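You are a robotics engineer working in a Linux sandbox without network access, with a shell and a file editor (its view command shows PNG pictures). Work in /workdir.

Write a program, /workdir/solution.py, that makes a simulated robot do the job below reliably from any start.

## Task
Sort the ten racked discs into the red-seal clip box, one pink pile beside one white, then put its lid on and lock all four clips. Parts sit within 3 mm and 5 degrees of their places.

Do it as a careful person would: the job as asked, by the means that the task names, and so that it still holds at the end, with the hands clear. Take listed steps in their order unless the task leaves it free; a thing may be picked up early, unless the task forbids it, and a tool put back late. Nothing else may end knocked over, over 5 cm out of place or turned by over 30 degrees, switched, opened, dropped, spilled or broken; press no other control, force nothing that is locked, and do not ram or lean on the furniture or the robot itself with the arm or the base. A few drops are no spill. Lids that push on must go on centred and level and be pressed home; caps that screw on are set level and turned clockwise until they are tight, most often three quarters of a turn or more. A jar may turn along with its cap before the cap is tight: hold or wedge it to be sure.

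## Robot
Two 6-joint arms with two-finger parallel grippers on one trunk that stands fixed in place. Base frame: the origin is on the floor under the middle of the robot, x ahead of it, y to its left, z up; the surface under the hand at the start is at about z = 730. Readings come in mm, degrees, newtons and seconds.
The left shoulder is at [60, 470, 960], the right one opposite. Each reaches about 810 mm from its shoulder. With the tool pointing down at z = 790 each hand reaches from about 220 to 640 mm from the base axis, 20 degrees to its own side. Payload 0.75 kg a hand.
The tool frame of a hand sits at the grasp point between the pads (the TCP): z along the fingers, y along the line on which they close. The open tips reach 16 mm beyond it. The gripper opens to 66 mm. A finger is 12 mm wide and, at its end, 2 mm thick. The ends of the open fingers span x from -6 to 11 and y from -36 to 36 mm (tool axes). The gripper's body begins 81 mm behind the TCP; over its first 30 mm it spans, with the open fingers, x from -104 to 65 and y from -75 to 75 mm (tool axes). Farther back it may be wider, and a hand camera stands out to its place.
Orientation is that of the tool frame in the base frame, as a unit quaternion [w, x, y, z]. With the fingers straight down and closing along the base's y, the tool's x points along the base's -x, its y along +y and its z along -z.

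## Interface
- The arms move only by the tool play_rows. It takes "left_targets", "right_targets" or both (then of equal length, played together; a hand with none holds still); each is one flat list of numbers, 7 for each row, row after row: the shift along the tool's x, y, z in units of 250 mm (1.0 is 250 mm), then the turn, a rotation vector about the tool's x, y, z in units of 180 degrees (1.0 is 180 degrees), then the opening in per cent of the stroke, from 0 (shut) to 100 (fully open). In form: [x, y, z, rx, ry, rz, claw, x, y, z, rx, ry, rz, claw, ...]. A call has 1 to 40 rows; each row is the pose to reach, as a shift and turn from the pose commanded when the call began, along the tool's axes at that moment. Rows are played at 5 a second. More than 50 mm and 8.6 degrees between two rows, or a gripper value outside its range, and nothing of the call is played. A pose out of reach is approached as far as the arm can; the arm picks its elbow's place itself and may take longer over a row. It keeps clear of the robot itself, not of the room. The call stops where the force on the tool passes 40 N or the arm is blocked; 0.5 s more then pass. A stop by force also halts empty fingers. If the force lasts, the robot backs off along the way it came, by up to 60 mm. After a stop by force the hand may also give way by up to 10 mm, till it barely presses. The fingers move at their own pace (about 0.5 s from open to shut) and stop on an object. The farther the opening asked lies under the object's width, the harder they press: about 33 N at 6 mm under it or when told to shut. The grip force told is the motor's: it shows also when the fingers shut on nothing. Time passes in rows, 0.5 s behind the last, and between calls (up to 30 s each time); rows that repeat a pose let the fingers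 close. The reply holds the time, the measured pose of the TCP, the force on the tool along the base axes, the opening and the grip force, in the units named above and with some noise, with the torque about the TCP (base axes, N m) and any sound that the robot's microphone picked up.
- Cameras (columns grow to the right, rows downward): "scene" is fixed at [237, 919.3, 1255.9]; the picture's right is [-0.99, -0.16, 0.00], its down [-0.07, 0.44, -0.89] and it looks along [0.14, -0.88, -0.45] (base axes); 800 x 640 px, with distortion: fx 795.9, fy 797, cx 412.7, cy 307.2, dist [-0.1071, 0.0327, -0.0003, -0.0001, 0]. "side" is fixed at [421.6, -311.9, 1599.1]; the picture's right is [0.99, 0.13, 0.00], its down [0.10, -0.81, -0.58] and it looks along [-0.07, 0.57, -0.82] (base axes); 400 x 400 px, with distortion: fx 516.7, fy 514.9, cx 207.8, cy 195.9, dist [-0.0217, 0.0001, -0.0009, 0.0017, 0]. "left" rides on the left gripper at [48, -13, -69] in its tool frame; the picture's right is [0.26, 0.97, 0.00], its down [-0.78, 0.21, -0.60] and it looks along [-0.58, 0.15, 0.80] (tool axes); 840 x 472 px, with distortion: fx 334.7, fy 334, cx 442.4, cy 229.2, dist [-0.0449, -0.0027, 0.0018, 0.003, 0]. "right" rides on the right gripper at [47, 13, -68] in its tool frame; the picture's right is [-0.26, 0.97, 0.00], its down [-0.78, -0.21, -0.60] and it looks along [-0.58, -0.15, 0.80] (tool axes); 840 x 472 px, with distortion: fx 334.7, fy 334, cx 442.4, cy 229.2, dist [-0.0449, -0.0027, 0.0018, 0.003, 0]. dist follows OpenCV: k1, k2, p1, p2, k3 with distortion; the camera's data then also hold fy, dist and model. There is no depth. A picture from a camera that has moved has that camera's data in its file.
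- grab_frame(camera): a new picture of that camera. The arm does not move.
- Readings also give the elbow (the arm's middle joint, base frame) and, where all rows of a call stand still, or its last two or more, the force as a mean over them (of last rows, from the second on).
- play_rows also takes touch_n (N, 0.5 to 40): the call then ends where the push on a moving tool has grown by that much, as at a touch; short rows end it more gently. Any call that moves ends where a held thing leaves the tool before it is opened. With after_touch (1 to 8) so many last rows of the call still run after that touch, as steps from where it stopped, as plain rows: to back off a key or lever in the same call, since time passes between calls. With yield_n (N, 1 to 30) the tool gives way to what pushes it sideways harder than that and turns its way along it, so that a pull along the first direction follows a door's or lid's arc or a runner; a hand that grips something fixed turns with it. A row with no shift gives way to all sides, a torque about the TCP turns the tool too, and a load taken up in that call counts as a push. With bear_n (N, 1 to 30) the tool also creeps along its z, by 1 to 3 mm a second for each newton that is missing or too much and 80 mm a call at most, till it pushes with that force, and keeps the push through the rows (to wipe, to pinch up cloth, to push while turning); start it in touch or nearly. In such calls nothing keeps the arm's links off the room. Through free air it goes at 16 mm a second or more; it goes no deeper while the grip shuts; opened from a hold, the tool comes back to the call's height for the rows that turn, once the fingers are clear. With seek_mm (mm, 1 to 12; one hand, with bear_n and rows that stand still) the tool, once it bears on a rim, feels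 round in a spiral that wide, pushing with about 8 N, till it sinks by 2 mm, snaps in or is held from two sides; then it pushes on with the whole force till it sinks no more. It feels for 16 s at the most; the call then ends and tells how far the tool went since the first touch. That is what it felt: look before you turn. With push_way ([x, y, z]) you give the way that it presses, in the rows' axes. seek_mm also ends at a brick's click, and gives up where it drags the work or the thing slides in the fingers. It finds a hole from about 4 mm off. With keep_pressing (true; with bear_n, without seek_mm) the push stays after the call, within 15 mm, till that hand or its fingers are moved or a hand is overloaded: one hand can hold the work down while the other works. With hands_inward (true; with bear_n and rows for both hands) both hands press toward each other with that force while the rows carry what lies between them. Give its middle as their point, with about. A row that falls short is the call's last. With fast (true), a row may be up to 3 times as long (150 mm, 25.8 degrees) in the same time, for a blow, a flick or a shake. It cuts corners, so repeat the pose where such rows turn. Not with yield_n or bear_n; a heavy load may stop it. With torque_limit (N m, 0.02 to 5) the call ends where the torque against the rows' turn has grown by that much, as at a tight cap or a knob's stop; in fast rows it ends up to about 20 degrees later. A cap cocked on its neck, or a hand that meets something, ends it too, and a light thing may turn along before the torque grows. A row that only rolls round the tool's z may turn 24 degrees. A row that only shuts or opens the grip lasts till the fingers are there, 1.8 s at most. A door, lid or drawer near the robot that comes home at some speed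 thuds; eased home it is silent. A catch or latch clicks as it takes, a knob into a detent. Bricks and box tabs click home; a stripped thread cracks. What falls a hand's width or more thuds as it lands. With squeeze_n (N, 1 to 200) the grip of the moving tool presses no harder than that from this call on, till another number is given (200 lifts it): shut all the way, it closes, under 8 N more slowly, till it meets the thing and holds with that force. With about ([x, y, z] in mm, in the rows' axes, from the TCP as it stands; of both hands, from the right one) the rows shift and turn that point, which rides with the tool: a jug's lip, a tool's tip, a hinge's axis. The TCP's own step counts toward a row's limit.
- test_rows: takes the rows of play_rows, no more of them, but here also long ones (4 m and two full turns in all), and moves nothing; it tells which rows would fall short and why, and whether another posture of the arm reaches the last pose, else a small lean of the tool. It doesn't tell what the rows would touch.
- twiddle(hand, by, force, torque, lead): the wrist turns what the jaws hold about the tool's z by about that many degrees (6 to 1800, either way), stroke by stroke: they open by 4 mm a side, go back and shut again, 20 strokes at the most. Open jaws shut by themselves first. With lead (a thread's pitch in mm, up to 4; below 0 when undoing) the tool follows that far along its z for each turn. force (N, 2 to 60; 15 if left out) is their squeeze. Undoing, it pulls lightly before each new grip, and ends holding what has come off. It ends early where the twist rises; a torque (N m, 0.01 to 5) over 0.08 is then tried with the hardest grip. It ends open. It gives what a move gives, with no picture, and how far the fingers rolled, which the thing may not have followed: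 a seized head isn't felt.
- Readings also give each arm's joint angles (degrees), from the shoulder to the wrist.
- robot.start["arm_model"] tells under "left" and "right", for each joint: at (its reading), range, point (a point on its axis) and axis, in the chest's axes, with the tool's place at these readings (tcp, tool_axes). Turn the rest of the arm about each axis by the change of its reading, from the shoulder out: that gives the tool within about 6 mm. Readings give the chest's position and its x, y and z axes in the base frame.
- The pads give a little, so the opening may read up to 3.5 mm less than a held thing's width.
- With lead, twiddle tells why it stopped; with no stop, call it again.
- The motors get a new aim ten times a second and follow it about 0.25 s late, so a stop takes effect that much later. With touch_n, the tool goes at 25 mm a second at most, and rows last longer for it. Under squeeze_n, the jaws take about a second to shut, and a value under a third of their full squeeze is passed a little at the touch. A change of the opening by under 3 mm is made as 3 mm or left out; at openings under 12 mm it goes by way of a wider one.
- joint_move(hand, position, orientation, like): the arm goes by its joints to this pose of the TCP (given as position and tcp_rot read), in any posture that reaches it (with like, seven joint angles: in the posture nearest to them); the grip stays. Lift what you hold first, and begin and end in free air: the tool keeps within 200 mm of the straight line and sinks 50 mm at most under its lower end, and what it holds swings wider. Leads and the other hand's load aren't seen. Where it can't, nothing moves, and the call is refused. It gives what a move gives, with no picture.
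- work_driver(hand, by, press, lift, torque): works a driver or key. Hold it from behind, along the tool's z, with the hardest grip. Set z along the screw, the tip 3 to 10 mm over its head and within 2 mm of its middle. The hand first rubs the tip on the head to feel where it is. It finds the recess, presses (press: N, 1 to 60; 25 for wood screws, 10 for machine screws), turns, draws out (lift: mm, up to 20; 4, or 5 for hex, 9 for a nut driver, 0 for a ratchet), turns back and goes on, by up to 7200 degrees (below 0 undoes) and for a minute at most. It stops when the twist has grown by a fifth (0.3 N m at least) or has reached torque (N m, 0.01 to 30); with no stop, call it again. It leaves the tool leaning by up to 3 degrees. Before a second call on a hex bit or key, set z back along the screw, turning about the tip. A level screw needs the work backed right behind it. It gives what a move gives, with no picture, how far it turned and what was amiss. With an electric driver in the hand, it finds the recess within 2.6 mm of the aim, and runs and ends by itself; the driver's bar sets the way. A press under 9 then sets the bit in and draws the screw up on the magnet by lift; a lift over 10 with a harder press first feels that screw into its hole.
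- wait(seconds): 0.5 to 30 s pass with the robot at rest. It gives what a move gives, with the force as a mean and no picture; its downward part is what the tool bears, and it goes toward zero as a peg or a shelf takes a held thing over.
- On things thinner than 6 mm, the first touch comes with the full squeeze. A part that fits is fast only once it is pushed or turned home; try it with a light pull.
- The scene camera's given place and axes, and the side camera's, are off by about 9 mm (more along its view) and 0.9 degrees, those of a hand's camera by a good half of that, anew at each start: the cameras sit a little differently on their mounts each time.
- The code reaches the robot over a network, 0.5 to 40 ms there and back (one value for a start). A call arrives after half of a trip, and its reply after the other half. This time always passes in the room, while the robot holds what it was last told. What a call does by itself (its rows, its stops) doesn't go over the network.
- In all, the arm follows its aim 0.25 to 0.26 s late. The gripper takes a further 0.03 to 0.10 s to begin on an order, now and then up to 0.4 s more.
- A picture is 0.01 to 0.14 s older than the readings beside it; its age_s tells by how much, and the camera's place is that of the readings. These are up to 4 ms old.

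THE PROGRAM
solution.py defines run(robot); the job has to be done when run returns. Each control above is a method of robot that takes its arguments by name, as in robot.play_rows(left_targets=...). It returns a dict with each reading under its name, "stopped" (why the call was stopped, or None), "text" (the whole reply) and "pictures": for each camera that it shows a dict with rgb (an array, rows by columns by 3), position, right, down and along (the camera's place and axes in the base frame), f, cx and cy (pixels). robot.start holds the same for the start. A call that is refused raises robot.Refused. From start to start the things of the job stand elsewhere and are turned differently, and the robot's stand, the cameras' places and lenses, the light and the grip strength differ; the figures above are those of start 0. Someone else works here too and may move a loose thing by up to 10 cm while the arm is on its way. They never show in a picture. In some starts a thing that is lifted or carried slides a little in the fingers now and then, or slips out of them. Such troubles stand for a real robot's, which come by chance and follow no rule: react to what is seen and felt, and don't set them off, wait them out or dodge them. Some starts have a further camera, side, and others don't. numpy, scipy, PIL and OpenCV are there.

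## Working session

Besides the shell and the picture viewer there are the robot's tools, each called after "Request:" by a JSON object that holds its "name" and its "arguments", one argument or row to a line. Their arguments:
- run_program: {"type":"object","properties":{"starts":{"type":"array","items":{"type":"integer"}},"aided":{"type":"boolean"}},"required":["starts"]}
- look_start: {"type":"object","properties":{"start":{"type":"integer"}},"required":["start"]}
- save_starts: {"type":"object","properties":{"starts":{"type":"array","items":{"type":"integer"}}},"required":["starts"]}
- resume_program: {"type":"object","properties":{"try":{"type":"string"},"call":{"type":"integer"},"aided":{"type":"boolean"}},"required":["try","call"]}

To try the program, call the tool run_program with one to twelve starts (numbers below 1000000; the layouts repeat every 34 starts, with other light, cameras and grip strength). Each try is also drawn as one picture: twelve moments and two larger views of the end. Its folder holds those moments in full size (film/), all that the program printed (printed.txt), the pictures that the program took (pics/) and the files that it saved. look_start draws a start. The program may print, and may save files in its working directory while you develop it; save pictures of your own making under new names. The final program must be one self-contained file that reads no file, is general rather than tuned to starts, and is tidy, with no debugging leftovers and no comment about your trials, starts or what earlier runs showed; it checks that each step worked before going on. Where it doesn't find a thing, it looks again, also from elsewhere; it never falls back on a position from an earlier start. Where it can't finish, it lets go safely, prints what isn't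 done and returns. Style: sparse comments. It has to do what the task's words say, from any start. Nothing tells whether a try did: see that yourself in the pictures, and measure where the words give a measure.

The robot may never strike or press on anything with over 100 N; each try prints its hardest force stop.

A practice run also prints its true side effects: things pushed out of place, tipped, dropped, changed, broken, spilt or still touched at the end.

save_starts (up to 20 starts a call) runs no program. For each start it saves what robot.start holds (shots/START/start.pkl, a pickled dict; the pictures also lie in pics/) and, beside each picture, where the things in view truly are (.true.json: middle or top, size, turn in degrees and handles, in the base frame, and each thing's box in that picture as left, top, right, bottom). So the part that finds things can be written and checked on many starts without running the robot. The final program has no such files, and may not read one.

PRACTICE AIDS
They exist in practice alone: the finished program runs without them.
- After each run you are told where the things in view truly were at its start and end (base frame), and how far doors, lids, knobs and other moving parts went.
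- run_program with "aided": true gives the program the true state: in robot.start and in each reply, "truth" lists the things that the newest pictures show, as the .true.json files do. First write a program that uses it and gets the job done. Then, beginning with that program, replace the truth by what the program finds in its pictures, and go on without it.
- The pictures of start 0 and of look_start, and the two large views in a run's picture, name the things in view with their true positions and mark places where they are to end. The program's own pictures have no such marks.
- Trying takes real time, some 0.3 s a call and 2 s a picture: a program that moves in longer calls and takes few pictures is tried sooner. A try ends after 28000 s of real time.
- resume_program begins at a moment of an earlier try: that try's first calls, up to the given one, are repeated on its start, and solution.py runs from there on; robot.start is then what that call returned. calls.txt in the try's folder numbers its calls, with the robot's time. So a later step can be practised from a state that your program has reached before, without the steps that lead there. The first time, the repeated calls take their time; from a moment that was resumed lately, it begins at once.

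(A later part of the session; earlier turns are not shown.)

View /workdir/dev/m.png

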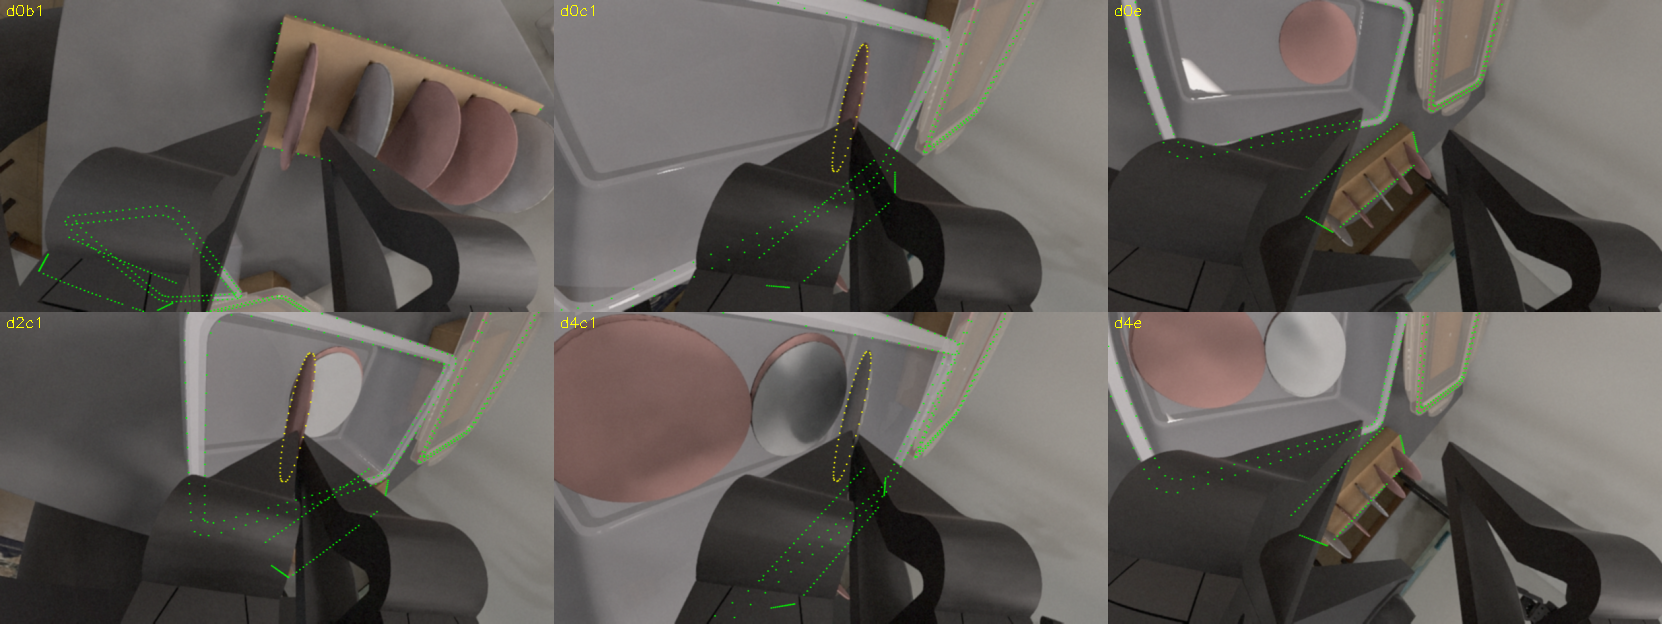

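```bash
cd /workdir; ls; ls dev dev/src runs; wc -l dev/src/* dev/*.py; cat dev/src/00_head.py dev/src/10_vision.py
```

```text
dev
pics
runs
shots
solution.py
start0
dev:
a1.py
a2.py
a3.py
a4.py
a5.py
a6.py
aid.py
armerr.pkl
base0.py
e1.py
e2.py
e3.py
finger.pkl
load.py
m.png
m1.png
mk.sh
mont.py
plot.py
src
summ.py
t_search.py
tile.py
vis0.py

dev/src:
00_head.py
10_vision.py
20_arm.py
30_world.py
50_robot.py

runs:
003_start17
004_start0
005_start14
005_start21
005_start9
006_start9
   90 dev/src/00_head.py
  293 dev/src/10_vision.py
   99 dev/src/20_arm.py
  186 dev/src/30_world.py
  102 dev/src/50_robot.py
    8 dev/a1.py
   10 dev/a2.py
   71 dev/a3.py
   96 dev/a4.py
   31 dev/a5.py
   29 dev/a6.py
   41 dev/aid.py
   82 dev/base0.py
   17 dev/e1.py
   36 dev/e2.py
   34 dev/e3.py
   15 dev/load.py
   11 dev/mont.py
   11 dev/plot.py
   15 dev/summ.py
   13 dev/t_search.py
   15 dev/tile.py
   59 dev/vis0.py
 1364 total
"""Sort the racked discs into the clip box, put its lid on and lock the clips.

Lengths are in mm, angles in degrees, poses are 4 x 4 matrices.
"""
import itertools

import cv2
import numpy as np
from scipy.ndimage import maximum_filter1d
from scipy.spatial.transform import Rotation

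inv, norm = np.linalg.inv, np.linalg.norm
X, Y, Z = np.eye(3)
SIDES = ("left", "right")
TABLE = 730.0

DISC_R, DISC_T = 35.0, 1.2
SLOTS = (-72.0, -36.0, 0.0, 36.0, 72.0)
RACK = np.array([41.2, 90.3, 27.5])
DISC_IN_RACK = 45.0
BOX = np.array([79.5, 52.0, 60.0])
BOX_INSIDE = np.array([74.4, 46.9])
BOX_FLOOR = 2.0
# The lid's frame lies in the plane of its seal.
LID = np.array([82.5, 55.0])
LID_ON_BLOCK = 48.25


class Trouble(Exception):
    """A step could not be done."""


# ---------------------------------------------------------------- geometry

def turn(v):
    return Rotation.from_rotvec(np.radians(v)).as_matrix()


def rotvec(R):
    return Rotation.from_matrix(R[:3, :3]).as_rotvec(degrees=True)


def pose(R=np.eye(3), p=(0, 0, 0)):
    T = np.eye(4)
    T[:3, :3], T[:3, 3] = R, p
    return T


def shift(x, y, z):
    return pose(p=(x, y, z))


def spin(x, y, z):
    return pose(turn((x, y, z)))


def twist(v):
    return pose(turn(v[3:]), v[:3])


def untwist(T):
    return np.r_[T[:3, 3], rotvec(T)]


def apply(T, P):
    return np.asarray(P, float) @ T[:3, :3].T + T[:3, 3]


def unit(v):
    return v / (norm(v, axis=-1, keepdims=True) + 1e-12)


def heading(T):
    return np.degrees(np.arctan2(T[1, 0], T[0, 0]))


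def level(x, y, z, yaw):
    return pose(turn((0, 0, yaw)), (x, y, z))


def blend(A, B, t):
    R = A[:3, :3] @ turn(t * rotvec(inv(A) @ B))
    return pose(R, A[:3, 3] + t * (B[:3, 3] - A[:3, 3]))


def gap(A, B):
    return norm(A[:3, 3] - B[:3, 3]), norm(rotvec(inv(A) @ B))


DOWN = spin(0, 180, 0)


# ------------------------------------------------------------------ vision

class View:
    """A picture with its lens, the channels that show the things, and a mask."""

    def __init__(self, name, picture):
        self.name = name
        self.focal = np.array([picture["f"], picture.get("fy", picture["f"])])
        self.centre = np.array([picture["cx"], picture["cy"]])
        self.dist = np.array(picture.get("dist", np.zeros(5)), float)
        axes = np.array([picture["right"], picture["down"], picture["along"]]).T
        self.given = pose(Rotation.from_matrix(axes).as_matrix(), picture["position"])
        self.pose = self.given
        self.rgb = cv2.GaussianBlur(np.asarray(picture["rgb"], np.float32), (0, 0), 0.8)
        r, g, b = cv2.split(self.rgb)
        total = r + g + b + 30
        light = np.log(total)
        red = 2 * (r - g - np.maximum(g - b, 0)) / total
        wood = 3 * (g - b) / total
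        self.channels = {"light": light, "red": red, "wood": wood,
                         "any": cv2.merge([0.7 * light, red, wood])}
        self.clear = np.zeros(light.shape, np.uint8)
        self.clear[4:-4, 4:-4] = 1

    def project(self, P):
        """Pixels of points given in the camera's frame."""
        z = np.maximum(P[..., 2], 1)
        x, y = P[..., 0] / z, P[..., 1] / z
        r = np.minimum(x * x + y * y, 2.6 if self.name in SIDES else 0.8)
        k1, k2, p1, p2, k3 = self.dist
        g = 1 + r * (k1 + r * (k2 + r * k3))
        uv = np.stack([x * g + 2 * p1 * x * y + p2 * (r + 2 * x * x),
                       y * g + p1 * (r + 2 * y * y) + 2 * p2 * x * y], -1)
        return np.where(P[..., 2:] > 5, uv * self.focal + self.centre, -1000)

    def pixels(self, P):
        return self.project(apply(inv(self.pose), P))

    def shows(self, uv):
        return sample(self.clear, uv, cv2.INTER_NEAREST, cv2.BORDER_CONSTANT) > 0

    def hide(self, P, margin=3):
        """Masks the convex hull of points given in the camera's frame."""
        P = P[P[:, 2] > 5]
        if len(P) > 2:
            hull = cv2.convexHull(np.clip(self.project(P), -4000, 4000).astype(np.int32))
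            cv2.fillConvexPoly(self.clear, hull, 0)
            cv2.polylines(self.clear, [hull], True, 0, 2 * margin + 1)


def sample(image, uv, how=cv2.INTER_LINEAR, border=cv2.BORDER_REPLICATE):
    grid = uv.reshape(-1, uv.shape[-2], 2).astype(np.float32)
    out = cv2.remap(image, grid, None, how, borderMode=border)
    return out.reshape(uv.shape[:-1] + image.shape[2:])


class Edges:
    """Points on an outline, with tangents and directions to the brighter side."""

    def __init__(self, channel, points, tangents, inward):
        self.channel = channel
        self.points, self.tangents, self.inward = points, tangents, inward

    def only(self, keep):
        return Edges(self.channel, self.points[keep], self.tangents[keep], self.inward[keep])

    def moved(self, T):
        R = T[:3, :3].T
        return Edges(self.channel, apply(T, self.points), self.tangents @ R, self.inward @ R)


class Match:
    """Edge strength across an outline, as seen with the thing at T in the camera's frame."""

    def __init__(self, view, edges, T, reach):
        seen = edges.moved(T)
        uv = view.project(seen.points)
        along = unit(view.project(seen.points + 0.1 * seen.tangents) - uv)
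        normal = along[:, ::-1] * (-1, 1)
        normal *= np.sign(((view.project(seen.points + 0.1 * seen.inward) - uv) * normal).sum(1))[:, None]
        self.visible = view.shows(uv)
        self.offsets = np.arange(-reach, reach + 0.1, 0.5)
        line = uv[:, None] + np.arange(-reach - 1, reach + 1.1, 0.5)[:, None] * normal[:, None]
        profile = sum(sample(view.channels[edges.channel], line + k * along[:, None])
                      for k in (-1.5, 0, 1.5)) / 3
        step = profile[:, 4:] - profile[:, :-4]
        self.strength = (norm(step, axis=2) if step.ndim == 3 else step) * view.shows(line[:, 2:-2])
        slope = np.stack([((view.project(seen.points + 0.01 * e) - uv) * normal).sum(1) / 0.01
                          for e in np.eye(3)], 1)
        own = slope @ T[:3, :3]
        self.by_camera = -np.c_[slope, np.radians(np.cross(seen.points, slope))]
        self.by_thing = np.c_[own, np.radians(np.cross(edges.points, own))]

        reach = max(reach, 2)
        i = (self.strength * np.exp(-0.5 * (self.offsets / reach) ** 2)).argmax(1)
        i = np.clip(i, 1, len(self.offsets) - 2)
        a, b, c = (self.strength[np.arange(len(i)), i + k] for k in (-1, 0, 1))
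        self.error = self.offsets[i] + 0.5 * np.clip(0.5 * (a - c) / np.minimum(a - 2 * b + c, -1e-6), -1, 1)
        self.found = self.visible & (b >= a) & (b >= c) & (b > 0.035)
        self.weight = self.found * np.clip(b / 0.1, 0, 1) / (1 + (3 * self.error / reach) ** 2) ** 2
        self.good = self.found & (abs(self.error) < 1.2)
        self.uv, self.normal = uv, normal


def settle(matches, prior, start=None, spread=0.0):
    """Fits a state with covariance prior to the edges that matches(state, reach) yields.

    matches gives (Match, Jacobian) pairs. Returns the state, its covariance and the last pairs.
    """
    n = len(prior)
    state = np.zeros(n) if start is None else start
    root = np.linalg.cholesky(prior + 1e-9 * np.eye(n))
    for reach in (6, 4, 3, 2, 2) if spread < 6 else (9, 6, 4, 3, 2, 2):
        pairs = matches(state, reach)
        J = np.vstack([j for _, j in pairs]) @ root
        w = np.concatenate([m.weight for m, _ in pairs])
        e = np.concatenate([m.error for m, _ in pairs])
        white = np.linalg.solve(root, state)
        cover = inv(np.eye(n) + J.T @ (J * w[:, None]))
        state = state + root @ cover @ (J.T @ (w * e) - white)
    return state, root @ cover @ root.T, matches(state, 2)


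def gamble(matches, prior, state, rng, most=60):
    """Draws states from the prior and homes in on the one whose edges lie best on the picture's."""
    root = np.linalg.cholesky(prior + 1e-9 * np.eye(len(prior)))
    pairs = matches(state, 2)
    J = np.vstack([j[m.visible] for m, j in pairs]) @ root
    if len(J) < 8:
        return state, 0.0
    _, size, axes = np.linalg.svd(J / np.sqrt(len(J)), full_matrices=False)
    spread = norm(size)
    if spread < 1.2:
        return state, spread
    reach = int(min(most, 4 * spread + 3))
    pairs = matches(state, reach)
    merit = np.clip(np.vstack([m.strength[m.visible] for m, _ in pairs]) / 0.12, 0, 1)
    thin = slice(None, None, max(1, len(J) // 200))
    merit, J = merit[thin], J[thin]
    axes, size = axes[size > 0.4], size[size > 0.4]
    J, home = J @ axes.T, axes @ np.linalg.solve(root, state)
    rows = np.arange(len(J))
    best, width = np.zeros((1, len(axes))), 1.3 * size
    for blur in (9, 5, 3, 1.5, 0.7):
        blur = min(blur, spread / 2)
        wide = maximum_filter1d(merit, int(2 * blur) * 2 + 1, axis=1)
        wide = np.pad(wide - wide.mean(1, keepdims=True), ((0, 0), (1, 1)))
        draws = best[rng.integers(len(best), size=4000 if spread > 6 else 800)]
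        draws = np.vstack([best, draws + rng.normal(size=draws.shape) * width / size])
        index = np.clip(np.rint(2 * (draws @ J.T + reach)) + 1, 0, wide.shape[1] - 1).astype(int)
        score = wide[rows, index].sum(1) - 0.5 * ((draws + home) ** 2).sum(1)
        best, width = draws[np.argsort(-score)[:25]], np.minimum(size, 0.6 * blur)
    return state + root @ axes.T @ best[0], spread


def agreement(pairs):
    """The share of the visible outline that lies on edges, and how many of its points do."""
    good = sum(int(m.good.sum()) for m, _ in pairs)
    return good / max(1, sum(int(m.visible.sum()) for m, _ in pairs)), good


def fit_pose(view, outline, T, sigma, rng=None):
    """Fits the pose T of a thing in the camera's frame; sigma is its doubt along its own axes."""
    def matches(state, reach):
        U = T @ twist(state)
        return [(m, m.by_thing) for m in (Match(view, e, U, reach) for e in outline(inv(U)[:3, 3]))]

    prior = np.diag(np.square(sigma, dtype=float))
    state, spread = gamble(matches, prior, np.zeros(6), rng) if rng else (None, 0.0)
    state, cover, pairs = settle(matches, prior, state, spread)
    return (T @ twist(state), *agreement(pairs), np.sqrt(np.diag(cover)))


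# ---------------------------------------------------------------- outlines

def ring(hx, hy, radius):
    points, normals = [], []
    for k in range(4):
        a, b = (hx, hy) if k % 2 == 0 else (hy, hx)
        R = turn((0, 0, 90 * k))
        for t in np.linspace(-1, 1, 14 if k % 2 == 0 else 20):
            points.append(R @ (a, t * (b - radius - 2), 0))
            normals.append(R[:, 0])
        for t in (22.5, 45, 67.5):
            d = turn((0, 0, t))[:, 0]
            points.append(R @ ((a - radius, b - radius, 0) + radius * d))
            normals.append(R @ d)
    return np.array(points), np.array(normals)


def band(channel, outer, inner):
    """Outline of a bright band; each border is half length, half width, radius, top, bottom."""
    borders = [(*ring(*size[:3]), size[3], size[4], sign) for size, sign in ((outer, 1), (inner, -1))]

    def outline(eye):
        parts = []
        for P, N, top, bottom, sign in borders:
            height = np.where(((eye - P) * N).sum(1) * sign > 0, bottom, top)
            parts.append((P + height[:, None] * Z, np.cross(Z, N), -sign * N))
        return [Edges(channel, *map(np.vstack, zip(*parts)))]
    return outline


rim_outline = band("light", (79.5, 52.0, 12.2, 58.3, 56.5), (74.4, 46.9, 9.4, 60.4, 55.0))
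seal_outline = band("red", (79.8, 52.4, 13.2, 0, 0), (73.4, 46.2, 9.2, 0.1, -0.2))


def disc_outline(eye):
    """A disc lies in the xz plane of its frame."""
    a = np.radians(np.arange(4, 360, 8))
    out = np.c_[np.cos(a), 0 * a, np.sin(a)]
    P = DISC_R * out
    face = np.sign(eye[1]) * np.where(((eye - P) * out).sum(1) > 0, -1, 1)
    return [Edges("any", P + face[:, None] * DISC_T / 2 * Y, np.cross(Y, out), -out)]


def slot_pose(slot):
    return shift(0, SLOTS[slot], DISC_IN_RACK)


def behind_discs(eye, P, slots, margin=2.0):
    hidden = np.zeros(len(P), bool)
    for slot in slots:
        t = (SLOTS[slot] - P[:, 1]) / (eye[1] - P[:, 1] + 1e-9)
        hit = P + t[:, None] * (eye - P) - (0, SLOTS[slot], DISC_IN_RACK)
        hidden |= (t > 0) & (t < 1) & (abs(P[:, 1] - SLOTS[slot]) > 5) & (norm(hit, axis=1) < DISC_R + margin)
    return hidden


def rack_outline(eye, slots):
    parts = []
    for k in range(4):
        a, b = RACK[:2] if k % 2 == 0 else RACK[1::-1]
        out, along, _ = turn((0, 0, 90 * k)).T
        near = eye @ out > a
        t = np.linspace(-0.92, 0.92, 28 if k % 2 == 0 else 16)[:, None]
        parts.append((a * out + t * b * along + (0 if near else RACK[2]) * Z,
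                      0 * t + along, 0 * t + (Z if near else -out)))
    wood = Edges("wood", *map(np.vstack, zip(*parts)))
    return [wood.only(~behind_discs(eye, wood.points, slots))]


def racked_disc_outline(eye, slot, slots):
    """What shows of a disc in its slot; eye and outline are in the disc's frame."""
    edges = disc_outline(eye)[0]
    P = apply(slot_pose(slot), edges.points)
    keep = (P[:, 2] > RACK[2] + 3) & ~behind_discs(apply(slot_pose(slot), eye), P, slots)
    return [edges.only(keep)] if keep.any() else []


# Three straight edges of the finger on the tool's +y side, with the jaws shut.
FINGER_LINES = (((8.06, 3.07, 14.83), (15.14, 18.25, -20.21), 14, (-0.7, -0.7, -0.3)),
                ((6.0, 0.04, 16.83), (0.0, 0.17, 16.75), 5, (0, 1, -0.3)),
                ((-3.71, 0.54, 11.86), (-23.95, 6.14, -44.22), 22, (0.6, 1, 0)))
FINGER_HULLS = (np.array([(x, y, z) for x in (-2.5, 8.5) for y, z in ((-0.5, 17.5), (2.5, 17.5))]
                         + [(x, y, -21) for x in (-17, 16) for y in (3, 19)]),
                np.array([(x, y, z) for y in (4, 28) for x, z in
                          ((15, -21), (25, -33), (30, -44), (29, -54), (24, -62), (-30, -60), (-26, -46))]
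                         + [(-17, 3, -21), (-17, 19, -21), (16, 3, -21), (16, 19, -21)], float))
TIP = np.array([2.9, 0.0, 16.6])


def finger_outline(opening):
    parts = []
    for (a, b, n, inward), sign in itertools.product(FINGER_LINES, (1, -1)):
        t, mirror = np.linspace(0, 1, n)[:, None], np.array([1, sign, 1])
        way = np.subtract(b, a)
        parts.append(((a + t * way + opening / 2 * Y) * mirror, 0 * t + unit(way) * mirror,
                      0 * t - np.multiply(inward, mirror)))
    return Edges("light", *map(np.vstack, zip(*parts)))


def fit_mount(shots, mount):
    """The hand camera's true pose on the tool, from (view, opening) pairs that show the fingers."""
    across, along = np.arange(-13, 13.1, 1.3), np.arange(-26, 26.1, 2.0)
    moves = np.stack(np.meshgrid(across, across, along), -1).reshape(-1, 3)
    score = 0
    for view, opening in shots:
        edges = finger_outline(opening)
        normal = Match(view, edges, inv(mount), 2).normal
        uv = view.project(apply(inv(mount), edges.points) - moves[:, None])
        light = cv2.GaussianBlur(view.channels["light"], (0, 0), 2.5)
        score += np.clip(sample(light, uv + 4 * normal) - sample(light, uv - 4 * normal), -0.4, 0.4).mean(1)

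    def matches(state, reach):
        found = [Match(v, finger_outline(o), inv(mount @ twist(state)), reach) for v, o in shots]
        return [(m, m.by_camera) for m in found]

    prior = np.diag(np.square([5, 5, 9, 0.5, 0.5, 0.5])) * 4
    state, _, pairs = settle(matches, prior, np.r_[moves[score.argmax()], 0, 0, 0], 9)
    return mount @ twist(state), agreement(pairs)[0]
```

```bash
cd /workdir; cat dev/src/20_arm.py dev/src/30_world.py dev/src/50_robot.py
```

```text
# -------------------------------------------------------------------- arms

UPPER, FORE, HAND, KINK = np.hypot(300, 60), 300.0, 200.0, np.degrees(np.arctan2(60, 300))
STROKE = 66.0
JOINT_LOW = np.array([-170, -95, 22, -165, 14, -166])
JOINT_HIGH = np.array([170, 72 + KINK, 160, 165, 118, 166])


def about(axis, angle):
    c, s = np.cos(np.radians(angle)), np.sin(np.radians(angle))
    return np.array([[c, 0, s], [0, 1, 0], [-s, 0, c]] if axis == "y" else [[c, -s, 0], [s, c, 0], [0, 0, 1]])


class Arm:
    """Kinematics of one arm, and what is known of how it differs from its readings."""

    def __init__(self, side, start):
        self.side = side
        self.shoulder = np.add(start["chest position"], start["arm_model"][side]["point"][1])
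        self.read(start)
        self.command = self.joints.copy()
        self.asked = self.opening
        self.given_mount = inv(self.forward(self.joints)) @ View(side, start["pictures"][side]).given
        self.mount = self.given_mount
        self.error = np.zeros(12)
        self.trim = np.zeros((2, 6))
        self.in_step = False

    def read(self, reply):
        w, x, y, z = reply[self.side + "_tcp_rot"]
        T = pose(Rotation.from_quat([x, y, z, w]).as_matrix(), reply[self.side + "_position"])
        self.joints = self.inverse(T)
        self.opening = reply[self.side + "_gripper_width"]
        self.force = np.array(reply[self.side + "_wrist_force"])

    def elbow(self, q):
        return self.shoulder + about("z", q[0]) @ about("y", q[1])[:, 2] * UPPER

    def forward(self, q):
        R = about("z", q[0]) @ about("y", q[1] + q[2])
        wrist = self.elbow(q) + R[:, 2] * FORE
        R = R @ about("z", q[3]) @ about("y", q[4]) @ about("z", q[5])
        return pose(R, wrist + R[:, 2] * HAND)

    def inverse(self, T):
        """Joint angles with the elbow up; out of reach, those of the stretched arm."""
        w = T[:3, 3] - T[:3, 2] * HAND - self.shoulder
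        waist, out = np.degrees(np.arctan2(w[1], w[0])), np.hypot(w[0], w[1])
        bend = np.arccos(np.clip((w @ w - UPPER ** 2 - FORE ** 2) / (2 * UPPER * FORE), -1, 1))
        lean = np.arctan2(out, w[2]) - np.arctan2(FORE * np.sin(bend), UPPER + FORE * np.cos(bend))
        M = (about("z", waist) @ about("y", np.degrees(lean + bend))).T @ T[:3, :3]
        return np.r_[waist, np.degrees([lean, bend, np.arctan2(M[1, 2], M[0, 2]),
                                        np.arccos(np.clip(M[2, 2], -1, 1)), np.arctan2(M[2, 1], -M[2, 0])])]

    @property
    def offset(self):
        return self.error[:6] + self.error[6:]

    @property
    def tool(self):
        return self.forward(self.joints + self.offset)

    def aim(self, T):
        """The readings at which the tool truly has pose T."""
        return self.inverse(T) - self.offset

    def lags(self, q):
        """How far each joint rests from its command after turning forward, and after turning back."""
        def energy(q):
            T = self.forward(q)
            return 1.2 * self.elbow(q)[2] + 0.5 * apply(T, (0, 0, -HAND))[2] + 0.9 * apply(T, (-8, 0, -110))[2]

        rest = energy(q)
        load = np.array([rest - energy(q + 0.01 * e) for e in np.eye(6)]) / np.radians(0.01) / 300
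        middle = np.array([0, 0.22, 0.16, 0, -0.05, 0]) + load * (0, 0.31, 0.21, 2.6, 1.5, 0)
        play = np.array([0.17, 0.4, 0.5, 0.25, 0.27, 0.2]) + load * (0, 0.13, 0, 0, 0, 0)
        return np.array([middle - play, middle + play]) + self.trim

    def commands(self, path):
        """Commands that lead the sticky joints along a path of readings."""
        q, command, out = self.joints.copy(), self.command.copy(), []
        for i, goal in enumerate(path):
            if i % 4 == 0 or i == len(path) - 1:
                lags = self.lags(goal)
            moves = abs(goal - q) > 0.03
            command = np.where(moves, goal - np.where(goal > q, lags[0], lags[1]), command)
            q = np.where(moves, goal, q)
            out.append(command)
        return out

    def rows(self, commands, openings):
        home = inv(self.forward(self.command))
        rows = []
        for q, opening in zip(commands, openings):
            step = untwist(home @ self.forward(q))
            rows += [*step[:3] / 250, *step[3:] / 180, np.clip(100 * opening / STROKE, 0, 100)]
        return [float(v) for v in rows]


# ------------------------------------------------------------------- world

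OFFSET_DOUBT = np.array([1.8, 1.2, 1.5, 3.5, 4.0, 3.0])
PLAY_DOUBT = np.array([0.22, 0.15, 0.18, 0.3, 0.3, 0.3])
RESTING = np.array([1, 1, 0.01, 0.01, 0.01, 0.6])


class Thing:
    def __init__(self, kind):
        self.kind, self.pose = kind, None
        self.slots = list(range(len(SLOTS))) if kind == "rack" else []
        self.height = TABLE + (LID_ON_BLOCK if kind == "lid" else 0)
        self.share, self.count, self.visible = 0.0, 0, 0

    def outline(self, eye):
        if self.kind == "rack":
            return rack_outline(eye, self.slots)
        return rim_outline(eye) if self.kind == "box" else seal_outline(eye)


class World:
    """A Kalman filter over the arms' joint errors, the fixed cameras and the things."""

    def __init__(self, arms):
        self.arms = arms
        self.racks = [Thing("rack"), Thing("rack")]
        self.box, self.lid = Thing("box"), Thing("lid")
        self.things = self.racks + [self.box, self.lid]
        self.fixed = {}
        self.rng = np.random.default_rng(0)
        self.block, first = {}, 0
        for key in [*SIDES, "scene", "side", *self.things]:
            self.block[key] = slice(first, first + (12 if key in SIDES else 6))
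            first = self.block[key].stop
        self.cover = np.zeros((first, first))
        for side in SIDES:
            self.doubt(side, np.r_[OFFSET_DOUBT, PLAY_DOUBT])
        for name in ("scene", "side"):
            self.doubt(name, (6, 6, 12, 0.7, 0.7, 0.7))

    def doubt(self, key, sigma):
        self.cover[self.block[key], self.block[key]] += np.diag(np.square(sigma))

    def place(self, thing, T, sigma):
        thing.pose = T
        self.cover[self.block[thing]] = self.cover[:, self.block[thing]] = 0
        self.doubt(thing, sigma)

    def travelled(self, arm, angles):
        """The play in a joint is forgotten as it turns."""
        keep = np.exp(-abs(angles) / (1.5, 4, 4, 8, 8, 8))
        fade = np.ones(len(self.cover))
        fade[self.block[arm.side]][6:] = keep
        self.cover *= np.outer(fade, fade)
        self.doubt(arm.side, np.r_[np.zeros(6), PLAY_DOUBT * np.sqrt(1 - keep ** 2)])
        arm.error[6:] *= keep

    def camera(self, view, state):
        """The camera's pose at this state, and its change with the state."""
        block = self.block[view.name]
        slope = np.zeros((6, len(state)))
        if view.name not in SIDES:
            slope[:, block] = np.eye(6)
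            return self.fixed.setdefault(view.name, view.given) @ twist(state[block]), slope
        arm = self.arms[view.name]
        q = arm.inverse(view.given @ inv(arm.given_mount)) + arm.offset + state[block][:6] + state[block][6:]
        T = arm.forward(q) @ arm.mount
        steps = [untwist(inv(T) @ arm.forward(q + 0.01 * e) @ arm.mount) / 0.01 for e in np.eye(6)]
        slope[:, block] = np.array(steps + steps).T
        return T, slope

    def predict(self, view):
        view.pose = self.camera(view, np.zeros(len(self.cover)))[0]

    def matcher(self, view, things):
        def matches(state, reach):
            camera, slope = self.camera(view, state)
            pairs = []
            for thing in things:
                T = inv(camera) @ thing.pose @ twist(state[self.block[thing]])
                for edges in thing.outline(inv(T)[:3, 3]):
                    match = Match(view, edges, T, reach)
                    match.thing, J = thing, match.by_camera @ slope
                    J[:, self.block[thing]] = match.by_thing
                    pairs.append((match, J))
            return pairs
        return matches

    def fit(self, view, things):
        matches = self.matcher(view, things)
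        state, spread = gamble(matches, self.cover, np.zeros(len(self.cover)), self.rng)
        tries = [settle(matches, self.cover, state, spread)]
        for _ in range(3 if spread > 10 else 0):
            if agreement(tries[-1][2])[0] > 0.75:
                break
            again = gamble(matches, self.cover, tries[-1][0] * self.rng.integers(2), self.rng)[0]
            tries.append(settle(matches, self.cover, again, spread))
        state, cover, pairs = max(tries, key=lambda t: agreement(t[2])[1])
        for thing in things:
            own = [(m, J) for m, J in pairs if m.thing is thing]
            thing.share, thing.count = agreement(own)
            thing.visible = sum(int(m.visible.sum()) for m, _ in own)
        return state, cover

    def update(self, view, things=None):
        """Takes in a picture; things that do not lie on its edges are left out. Returns the others."""
        things = [t for t in things or self.things if t.pose is not None]
        for thing in things:
            self.doubt(thing, 0.15 * RESTING)
        while things:
            state, cover = self.fit(view, things)
            bad = [t for t in things if t.visible and t.share < 0.45]
            if not bad:
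                self.accept(state, cover)
                break
            things.remove(min(bad, key=lambda t: t.share))
        self.predict(view)
        return [t for t in things if t.count >= 20]

    def accept(self, state, cover):
        self.cover = (cover + cover.T) / 2
        for side, arm in self.arms.items():
            arm.error += state[self.block[side]]
        for name in self.fixed:
            self.fixed[name] = self.fixed[name] @ twist(state[self.block[name]])
        for thing in self.things:
            if thing.pose is not None:
                thing.pose = thing.pose @ twist(state[self.block[thing]])

    def search(self, view, thing, near=None):
        """Looks for a thing all over the table, or round a place. Gives (count, share, pose), best first."""
        cell = 2.0
        middle, half = ((430, 110), 215) if near is None else (near[:2], 125)
        axis = (np.arange(2 * half + 1) - half) * cell
        gx, gy = np.meshgrid(axis, axis)
        if thing.kind == "rack":
            channel, heights, size = "wood", (TABLE, TABLE + RACK[2]), RACK[:2]
        elif thing.kind == "box":
            channel, heights, size = "light", (TABLE + 57.5,), (77, 49.5)
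        else:
            channel, heights, size = "red", (thing.height,), (76.6, 49.3)
        layers = []
        for z in heights:
            uv = view.pixels(np.stack([gx + middle[0], gy + middle[1], 0 * gx + z], -1))
            layer = cv2.GaussianBlur(sample(view.channels[channel], uv), (0, 0), 0.7)
            layers.append(np.where(view.shows(uv), layer, np.nan).astype(np.float32))
        peaks = []
        for yaw in range(0, 180, 3):
            R = about("z", yaw)[:2, :2]
            warp = np.c_[R, half - R @ (half, half)]
            maps = [cv2.warpAffine(m, warp, m.shape, flags=cv2.INTER_LINEAR | cv2.WARP_INVERSE_MAP,
                                   borderValue=np.nan) for m in layers]
            eye = R.T @ (view.pose[:2, 3] - middle)
            score = 0
            for k, sign in itertools.product((0, 1), (1, -1)):
                if thing.kind == "rack":
                    low, high = (np.roll(m, 2 * sign, 1 - k) - np.roll(m, -2 * sign, 1 - k) for m in maps)
                    edge = np.where((eye[k] - (gx, gy)[k]) * sign > 0, low, high)
                else:
                    edge = maps[0] - np.maximum(np.roll(maps[0], 3, 1 - k), np.roll(maps[0], -3, 1 - k))
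                edge = np.nan_to_num(np.clip(edge / 0.1, -0.3, 1))
                length = int(2 * (size[1 - k] - 8) / cell) | 1
                line = cv2.blur(edge, (1, length) if k == 0 else (length, 1))
                line = cv2.dilate(line, np.ones((1, 3) if k == 0 else (3, 1)))
                score = score + np.roll(line, -sign * round(size[k] / cell), 1 - k)
            for _ in range(3):
                row, col = np.unravel_index(score.argmax(), score.shape)
                peaks.append((score[row, col], *(R @ (axis[col], axis[row]) + middle), yaw))
                score[max(row - 12, 0):row + 13, max(col - 12, 0):col + 13] = -9
        tried, found = [], []
        for _, x, y, yaw in sorted(peaks, reverse=True):
            if len(tried) == 7:
                break
            if not (180 < x < 720) or any(np.hypot(x - a, y - b) < 20 and abs((yaw - c + 90) % 180 - 90) < 20
                                          for a, b, c in tried):
                continue
            tried.append((x, y, yaw))
            T, share, count, _ = fit_pose(view, thing.outline, inv(view.pose) @ level(x, y, thing.height, yaw),
                                          (4, 4, 3, 1, 1, 3), self.rng)
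            T = view.pose @ T
            ray = T[:3, 3] - view.pose[:3, 3]
            place = T[:3, 3] + ray * (thing.height - T[2, 3]) / ray[2]
            found.append((count, share, level(*place, heading(T))))
        return sorted(found, key=lambda f: -f[0] * f[1])


# ------------------------------------------------------- moving and looking

class Body:
    """Moves the arms and takes pictures, keeping the world estimate up to date."""

    def __init__(self, robot):
        self.robot = robot
        self.arms = {side: Arm(side, robot.start) for side in SIDES}
        self.world = World(self.arms)
        self.reply = robot.start

    def take(self, reply):
        self.reply = reply
        for arm in self.arms.values():
            before = arm.joints
            arm.read(reply)
            self.world.travelled(arm, arm.joints - before)

    def send(self, commands, openings, **options):
        """Plays joint commands, given per arm. Returns why the call was stopped, if it was."""
        rows = {arm.side + "_targets": arm.rows(commands[arm], openings[arm]) for arm in commands}
        self.take(self.robot.play_rows(**rows, **options))
        stopped = self.reply["stopped"]
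        for arm in commands:
            arm.command, arm.asked = commands[arm][-1], openings[arm][-1]
            if stopped:
                arm.command, arm.in_step = arm.joints - arm.lags(arm.joints).mean(0), False
        return stopped

    def resync(self, arm):
        """In free air, gives an absolute command, so that later rows start from a known pose."""
        command = arm.joints - arm.lags(arm.joints).mean(0)
        T = arm.forward(command)
        x, y, z, w = Rotation.from_matrix(T[:3, :3]).as_quat().tolist()
        try:
            self.take(self.robot.joint_move(hand=arm.side, position=T[:3, 3].tolist(), orientation=[w, x, y, z]))
        except self.robot.Refused:
            return
        arm.command, arm.in_step = command, True

    def follow(self, arm, path, opening=None, rest=1, **options):
        """Leads an arm along a path of readings."""
        commands = arm.commands(path)
        commands = dense(arm, [arm.command] + commands) + commands[-1:] * rest
        opening = arm.asked if opening is None else opening
        for i in range(0, len(commands), 40):
            part = commands[i:i + 40]
            stopped = self.send({arm: part}, {arm: [opening] * len(part)}, **options)
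            if stopped:
                return stopped
        return None

    def straight(self, arm, goal, step=12.0, **options):
        """Moves the tool straight to a true pose, step mm a row."""
        start = arm.tool
        length, angle = gap(start, goal)
        n = int(max(1, np.ceil(length / step), np.ceil(angle / min(6, step / 2))))
        return self.follow(arm, [arm.aim(blend(start, goal, i / n)) for i in range(1, n + 1)], **options)

    def nudge(self, arm, goal, within=0.6, tries=3):
        """Brings the tool to a true pose nearby, in free air, learning the joints' lag on the way."""
        for _ in range(tries):
            before, wanted = arm.joints, arm.aim(goal)
            if norm(apply(arm.tool, TIP) - apply(goal, TIP)) < within and gap(arm.tool, goal)[1] < 0.6:
                return
            if self.straight(arm, goal, 6, rest=2):
                return
            miss = np.clip(arm.joints - wanted, -0.6, 0.6) * (abs(wanted - before) > 0.03)
            share = np.where(wanted > before, [[0.8], [0.2]], [[0.2], [0.8]])
            arm.trim = np.clip(arm.trim + share * miss, -1.2, 1.2)

    def grip(self, arm, opening, rows=3, **options):
        self.send({arm: [arm.command] * rows}, {arm: [opening] * rows}, **options)

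    def picture(self, name):
        view = View(name, self.robot.grab_frame(camera=name)["pictures"][name])
        if name in SIDES:
            arm = self.arms[name]
            arm.joints = arm.inverse(view.given @ inv(arm.given_mount))
            for hull, sign in itertools.product(FINGER_HULLS, (1, -1)):
                view.hide(apply(inv(arm.mount), (hull + arm.opening / 2 * Y) * (1, sign, 1)))
        self.world.predict(view)
        return view


def dense(arm, commands):
    """Fills in commands so that no row is too long; the first is left out."""
    out = []
    for a, b in zip(commands, commands[1:]):
        length, angle = gap(arm.forward(a), arm.forward(b))
        n = int(max(1, np.ceil(length / 44), np.ceil(angle / 7.8)))
        out += [b] if n == 1 else dense(arm, [a + (b - a) * i / n for i in range(n + 1)])
    return out


def joint_path(arm, a, b, step=36.0):
    middle = arm.forward((a + b) / 2)
    length, angle = np.add(gap(arm.forward(a), middle), gap(middle, arm.forward(b)))
    n = int(max(2, np.ceil(length / step), np.ceil(angle / 6.5), np.ceil(abs(b - a).max() / 9)))
    return [a + (b - a) * i / n for i in range(1, n + 1)]
```

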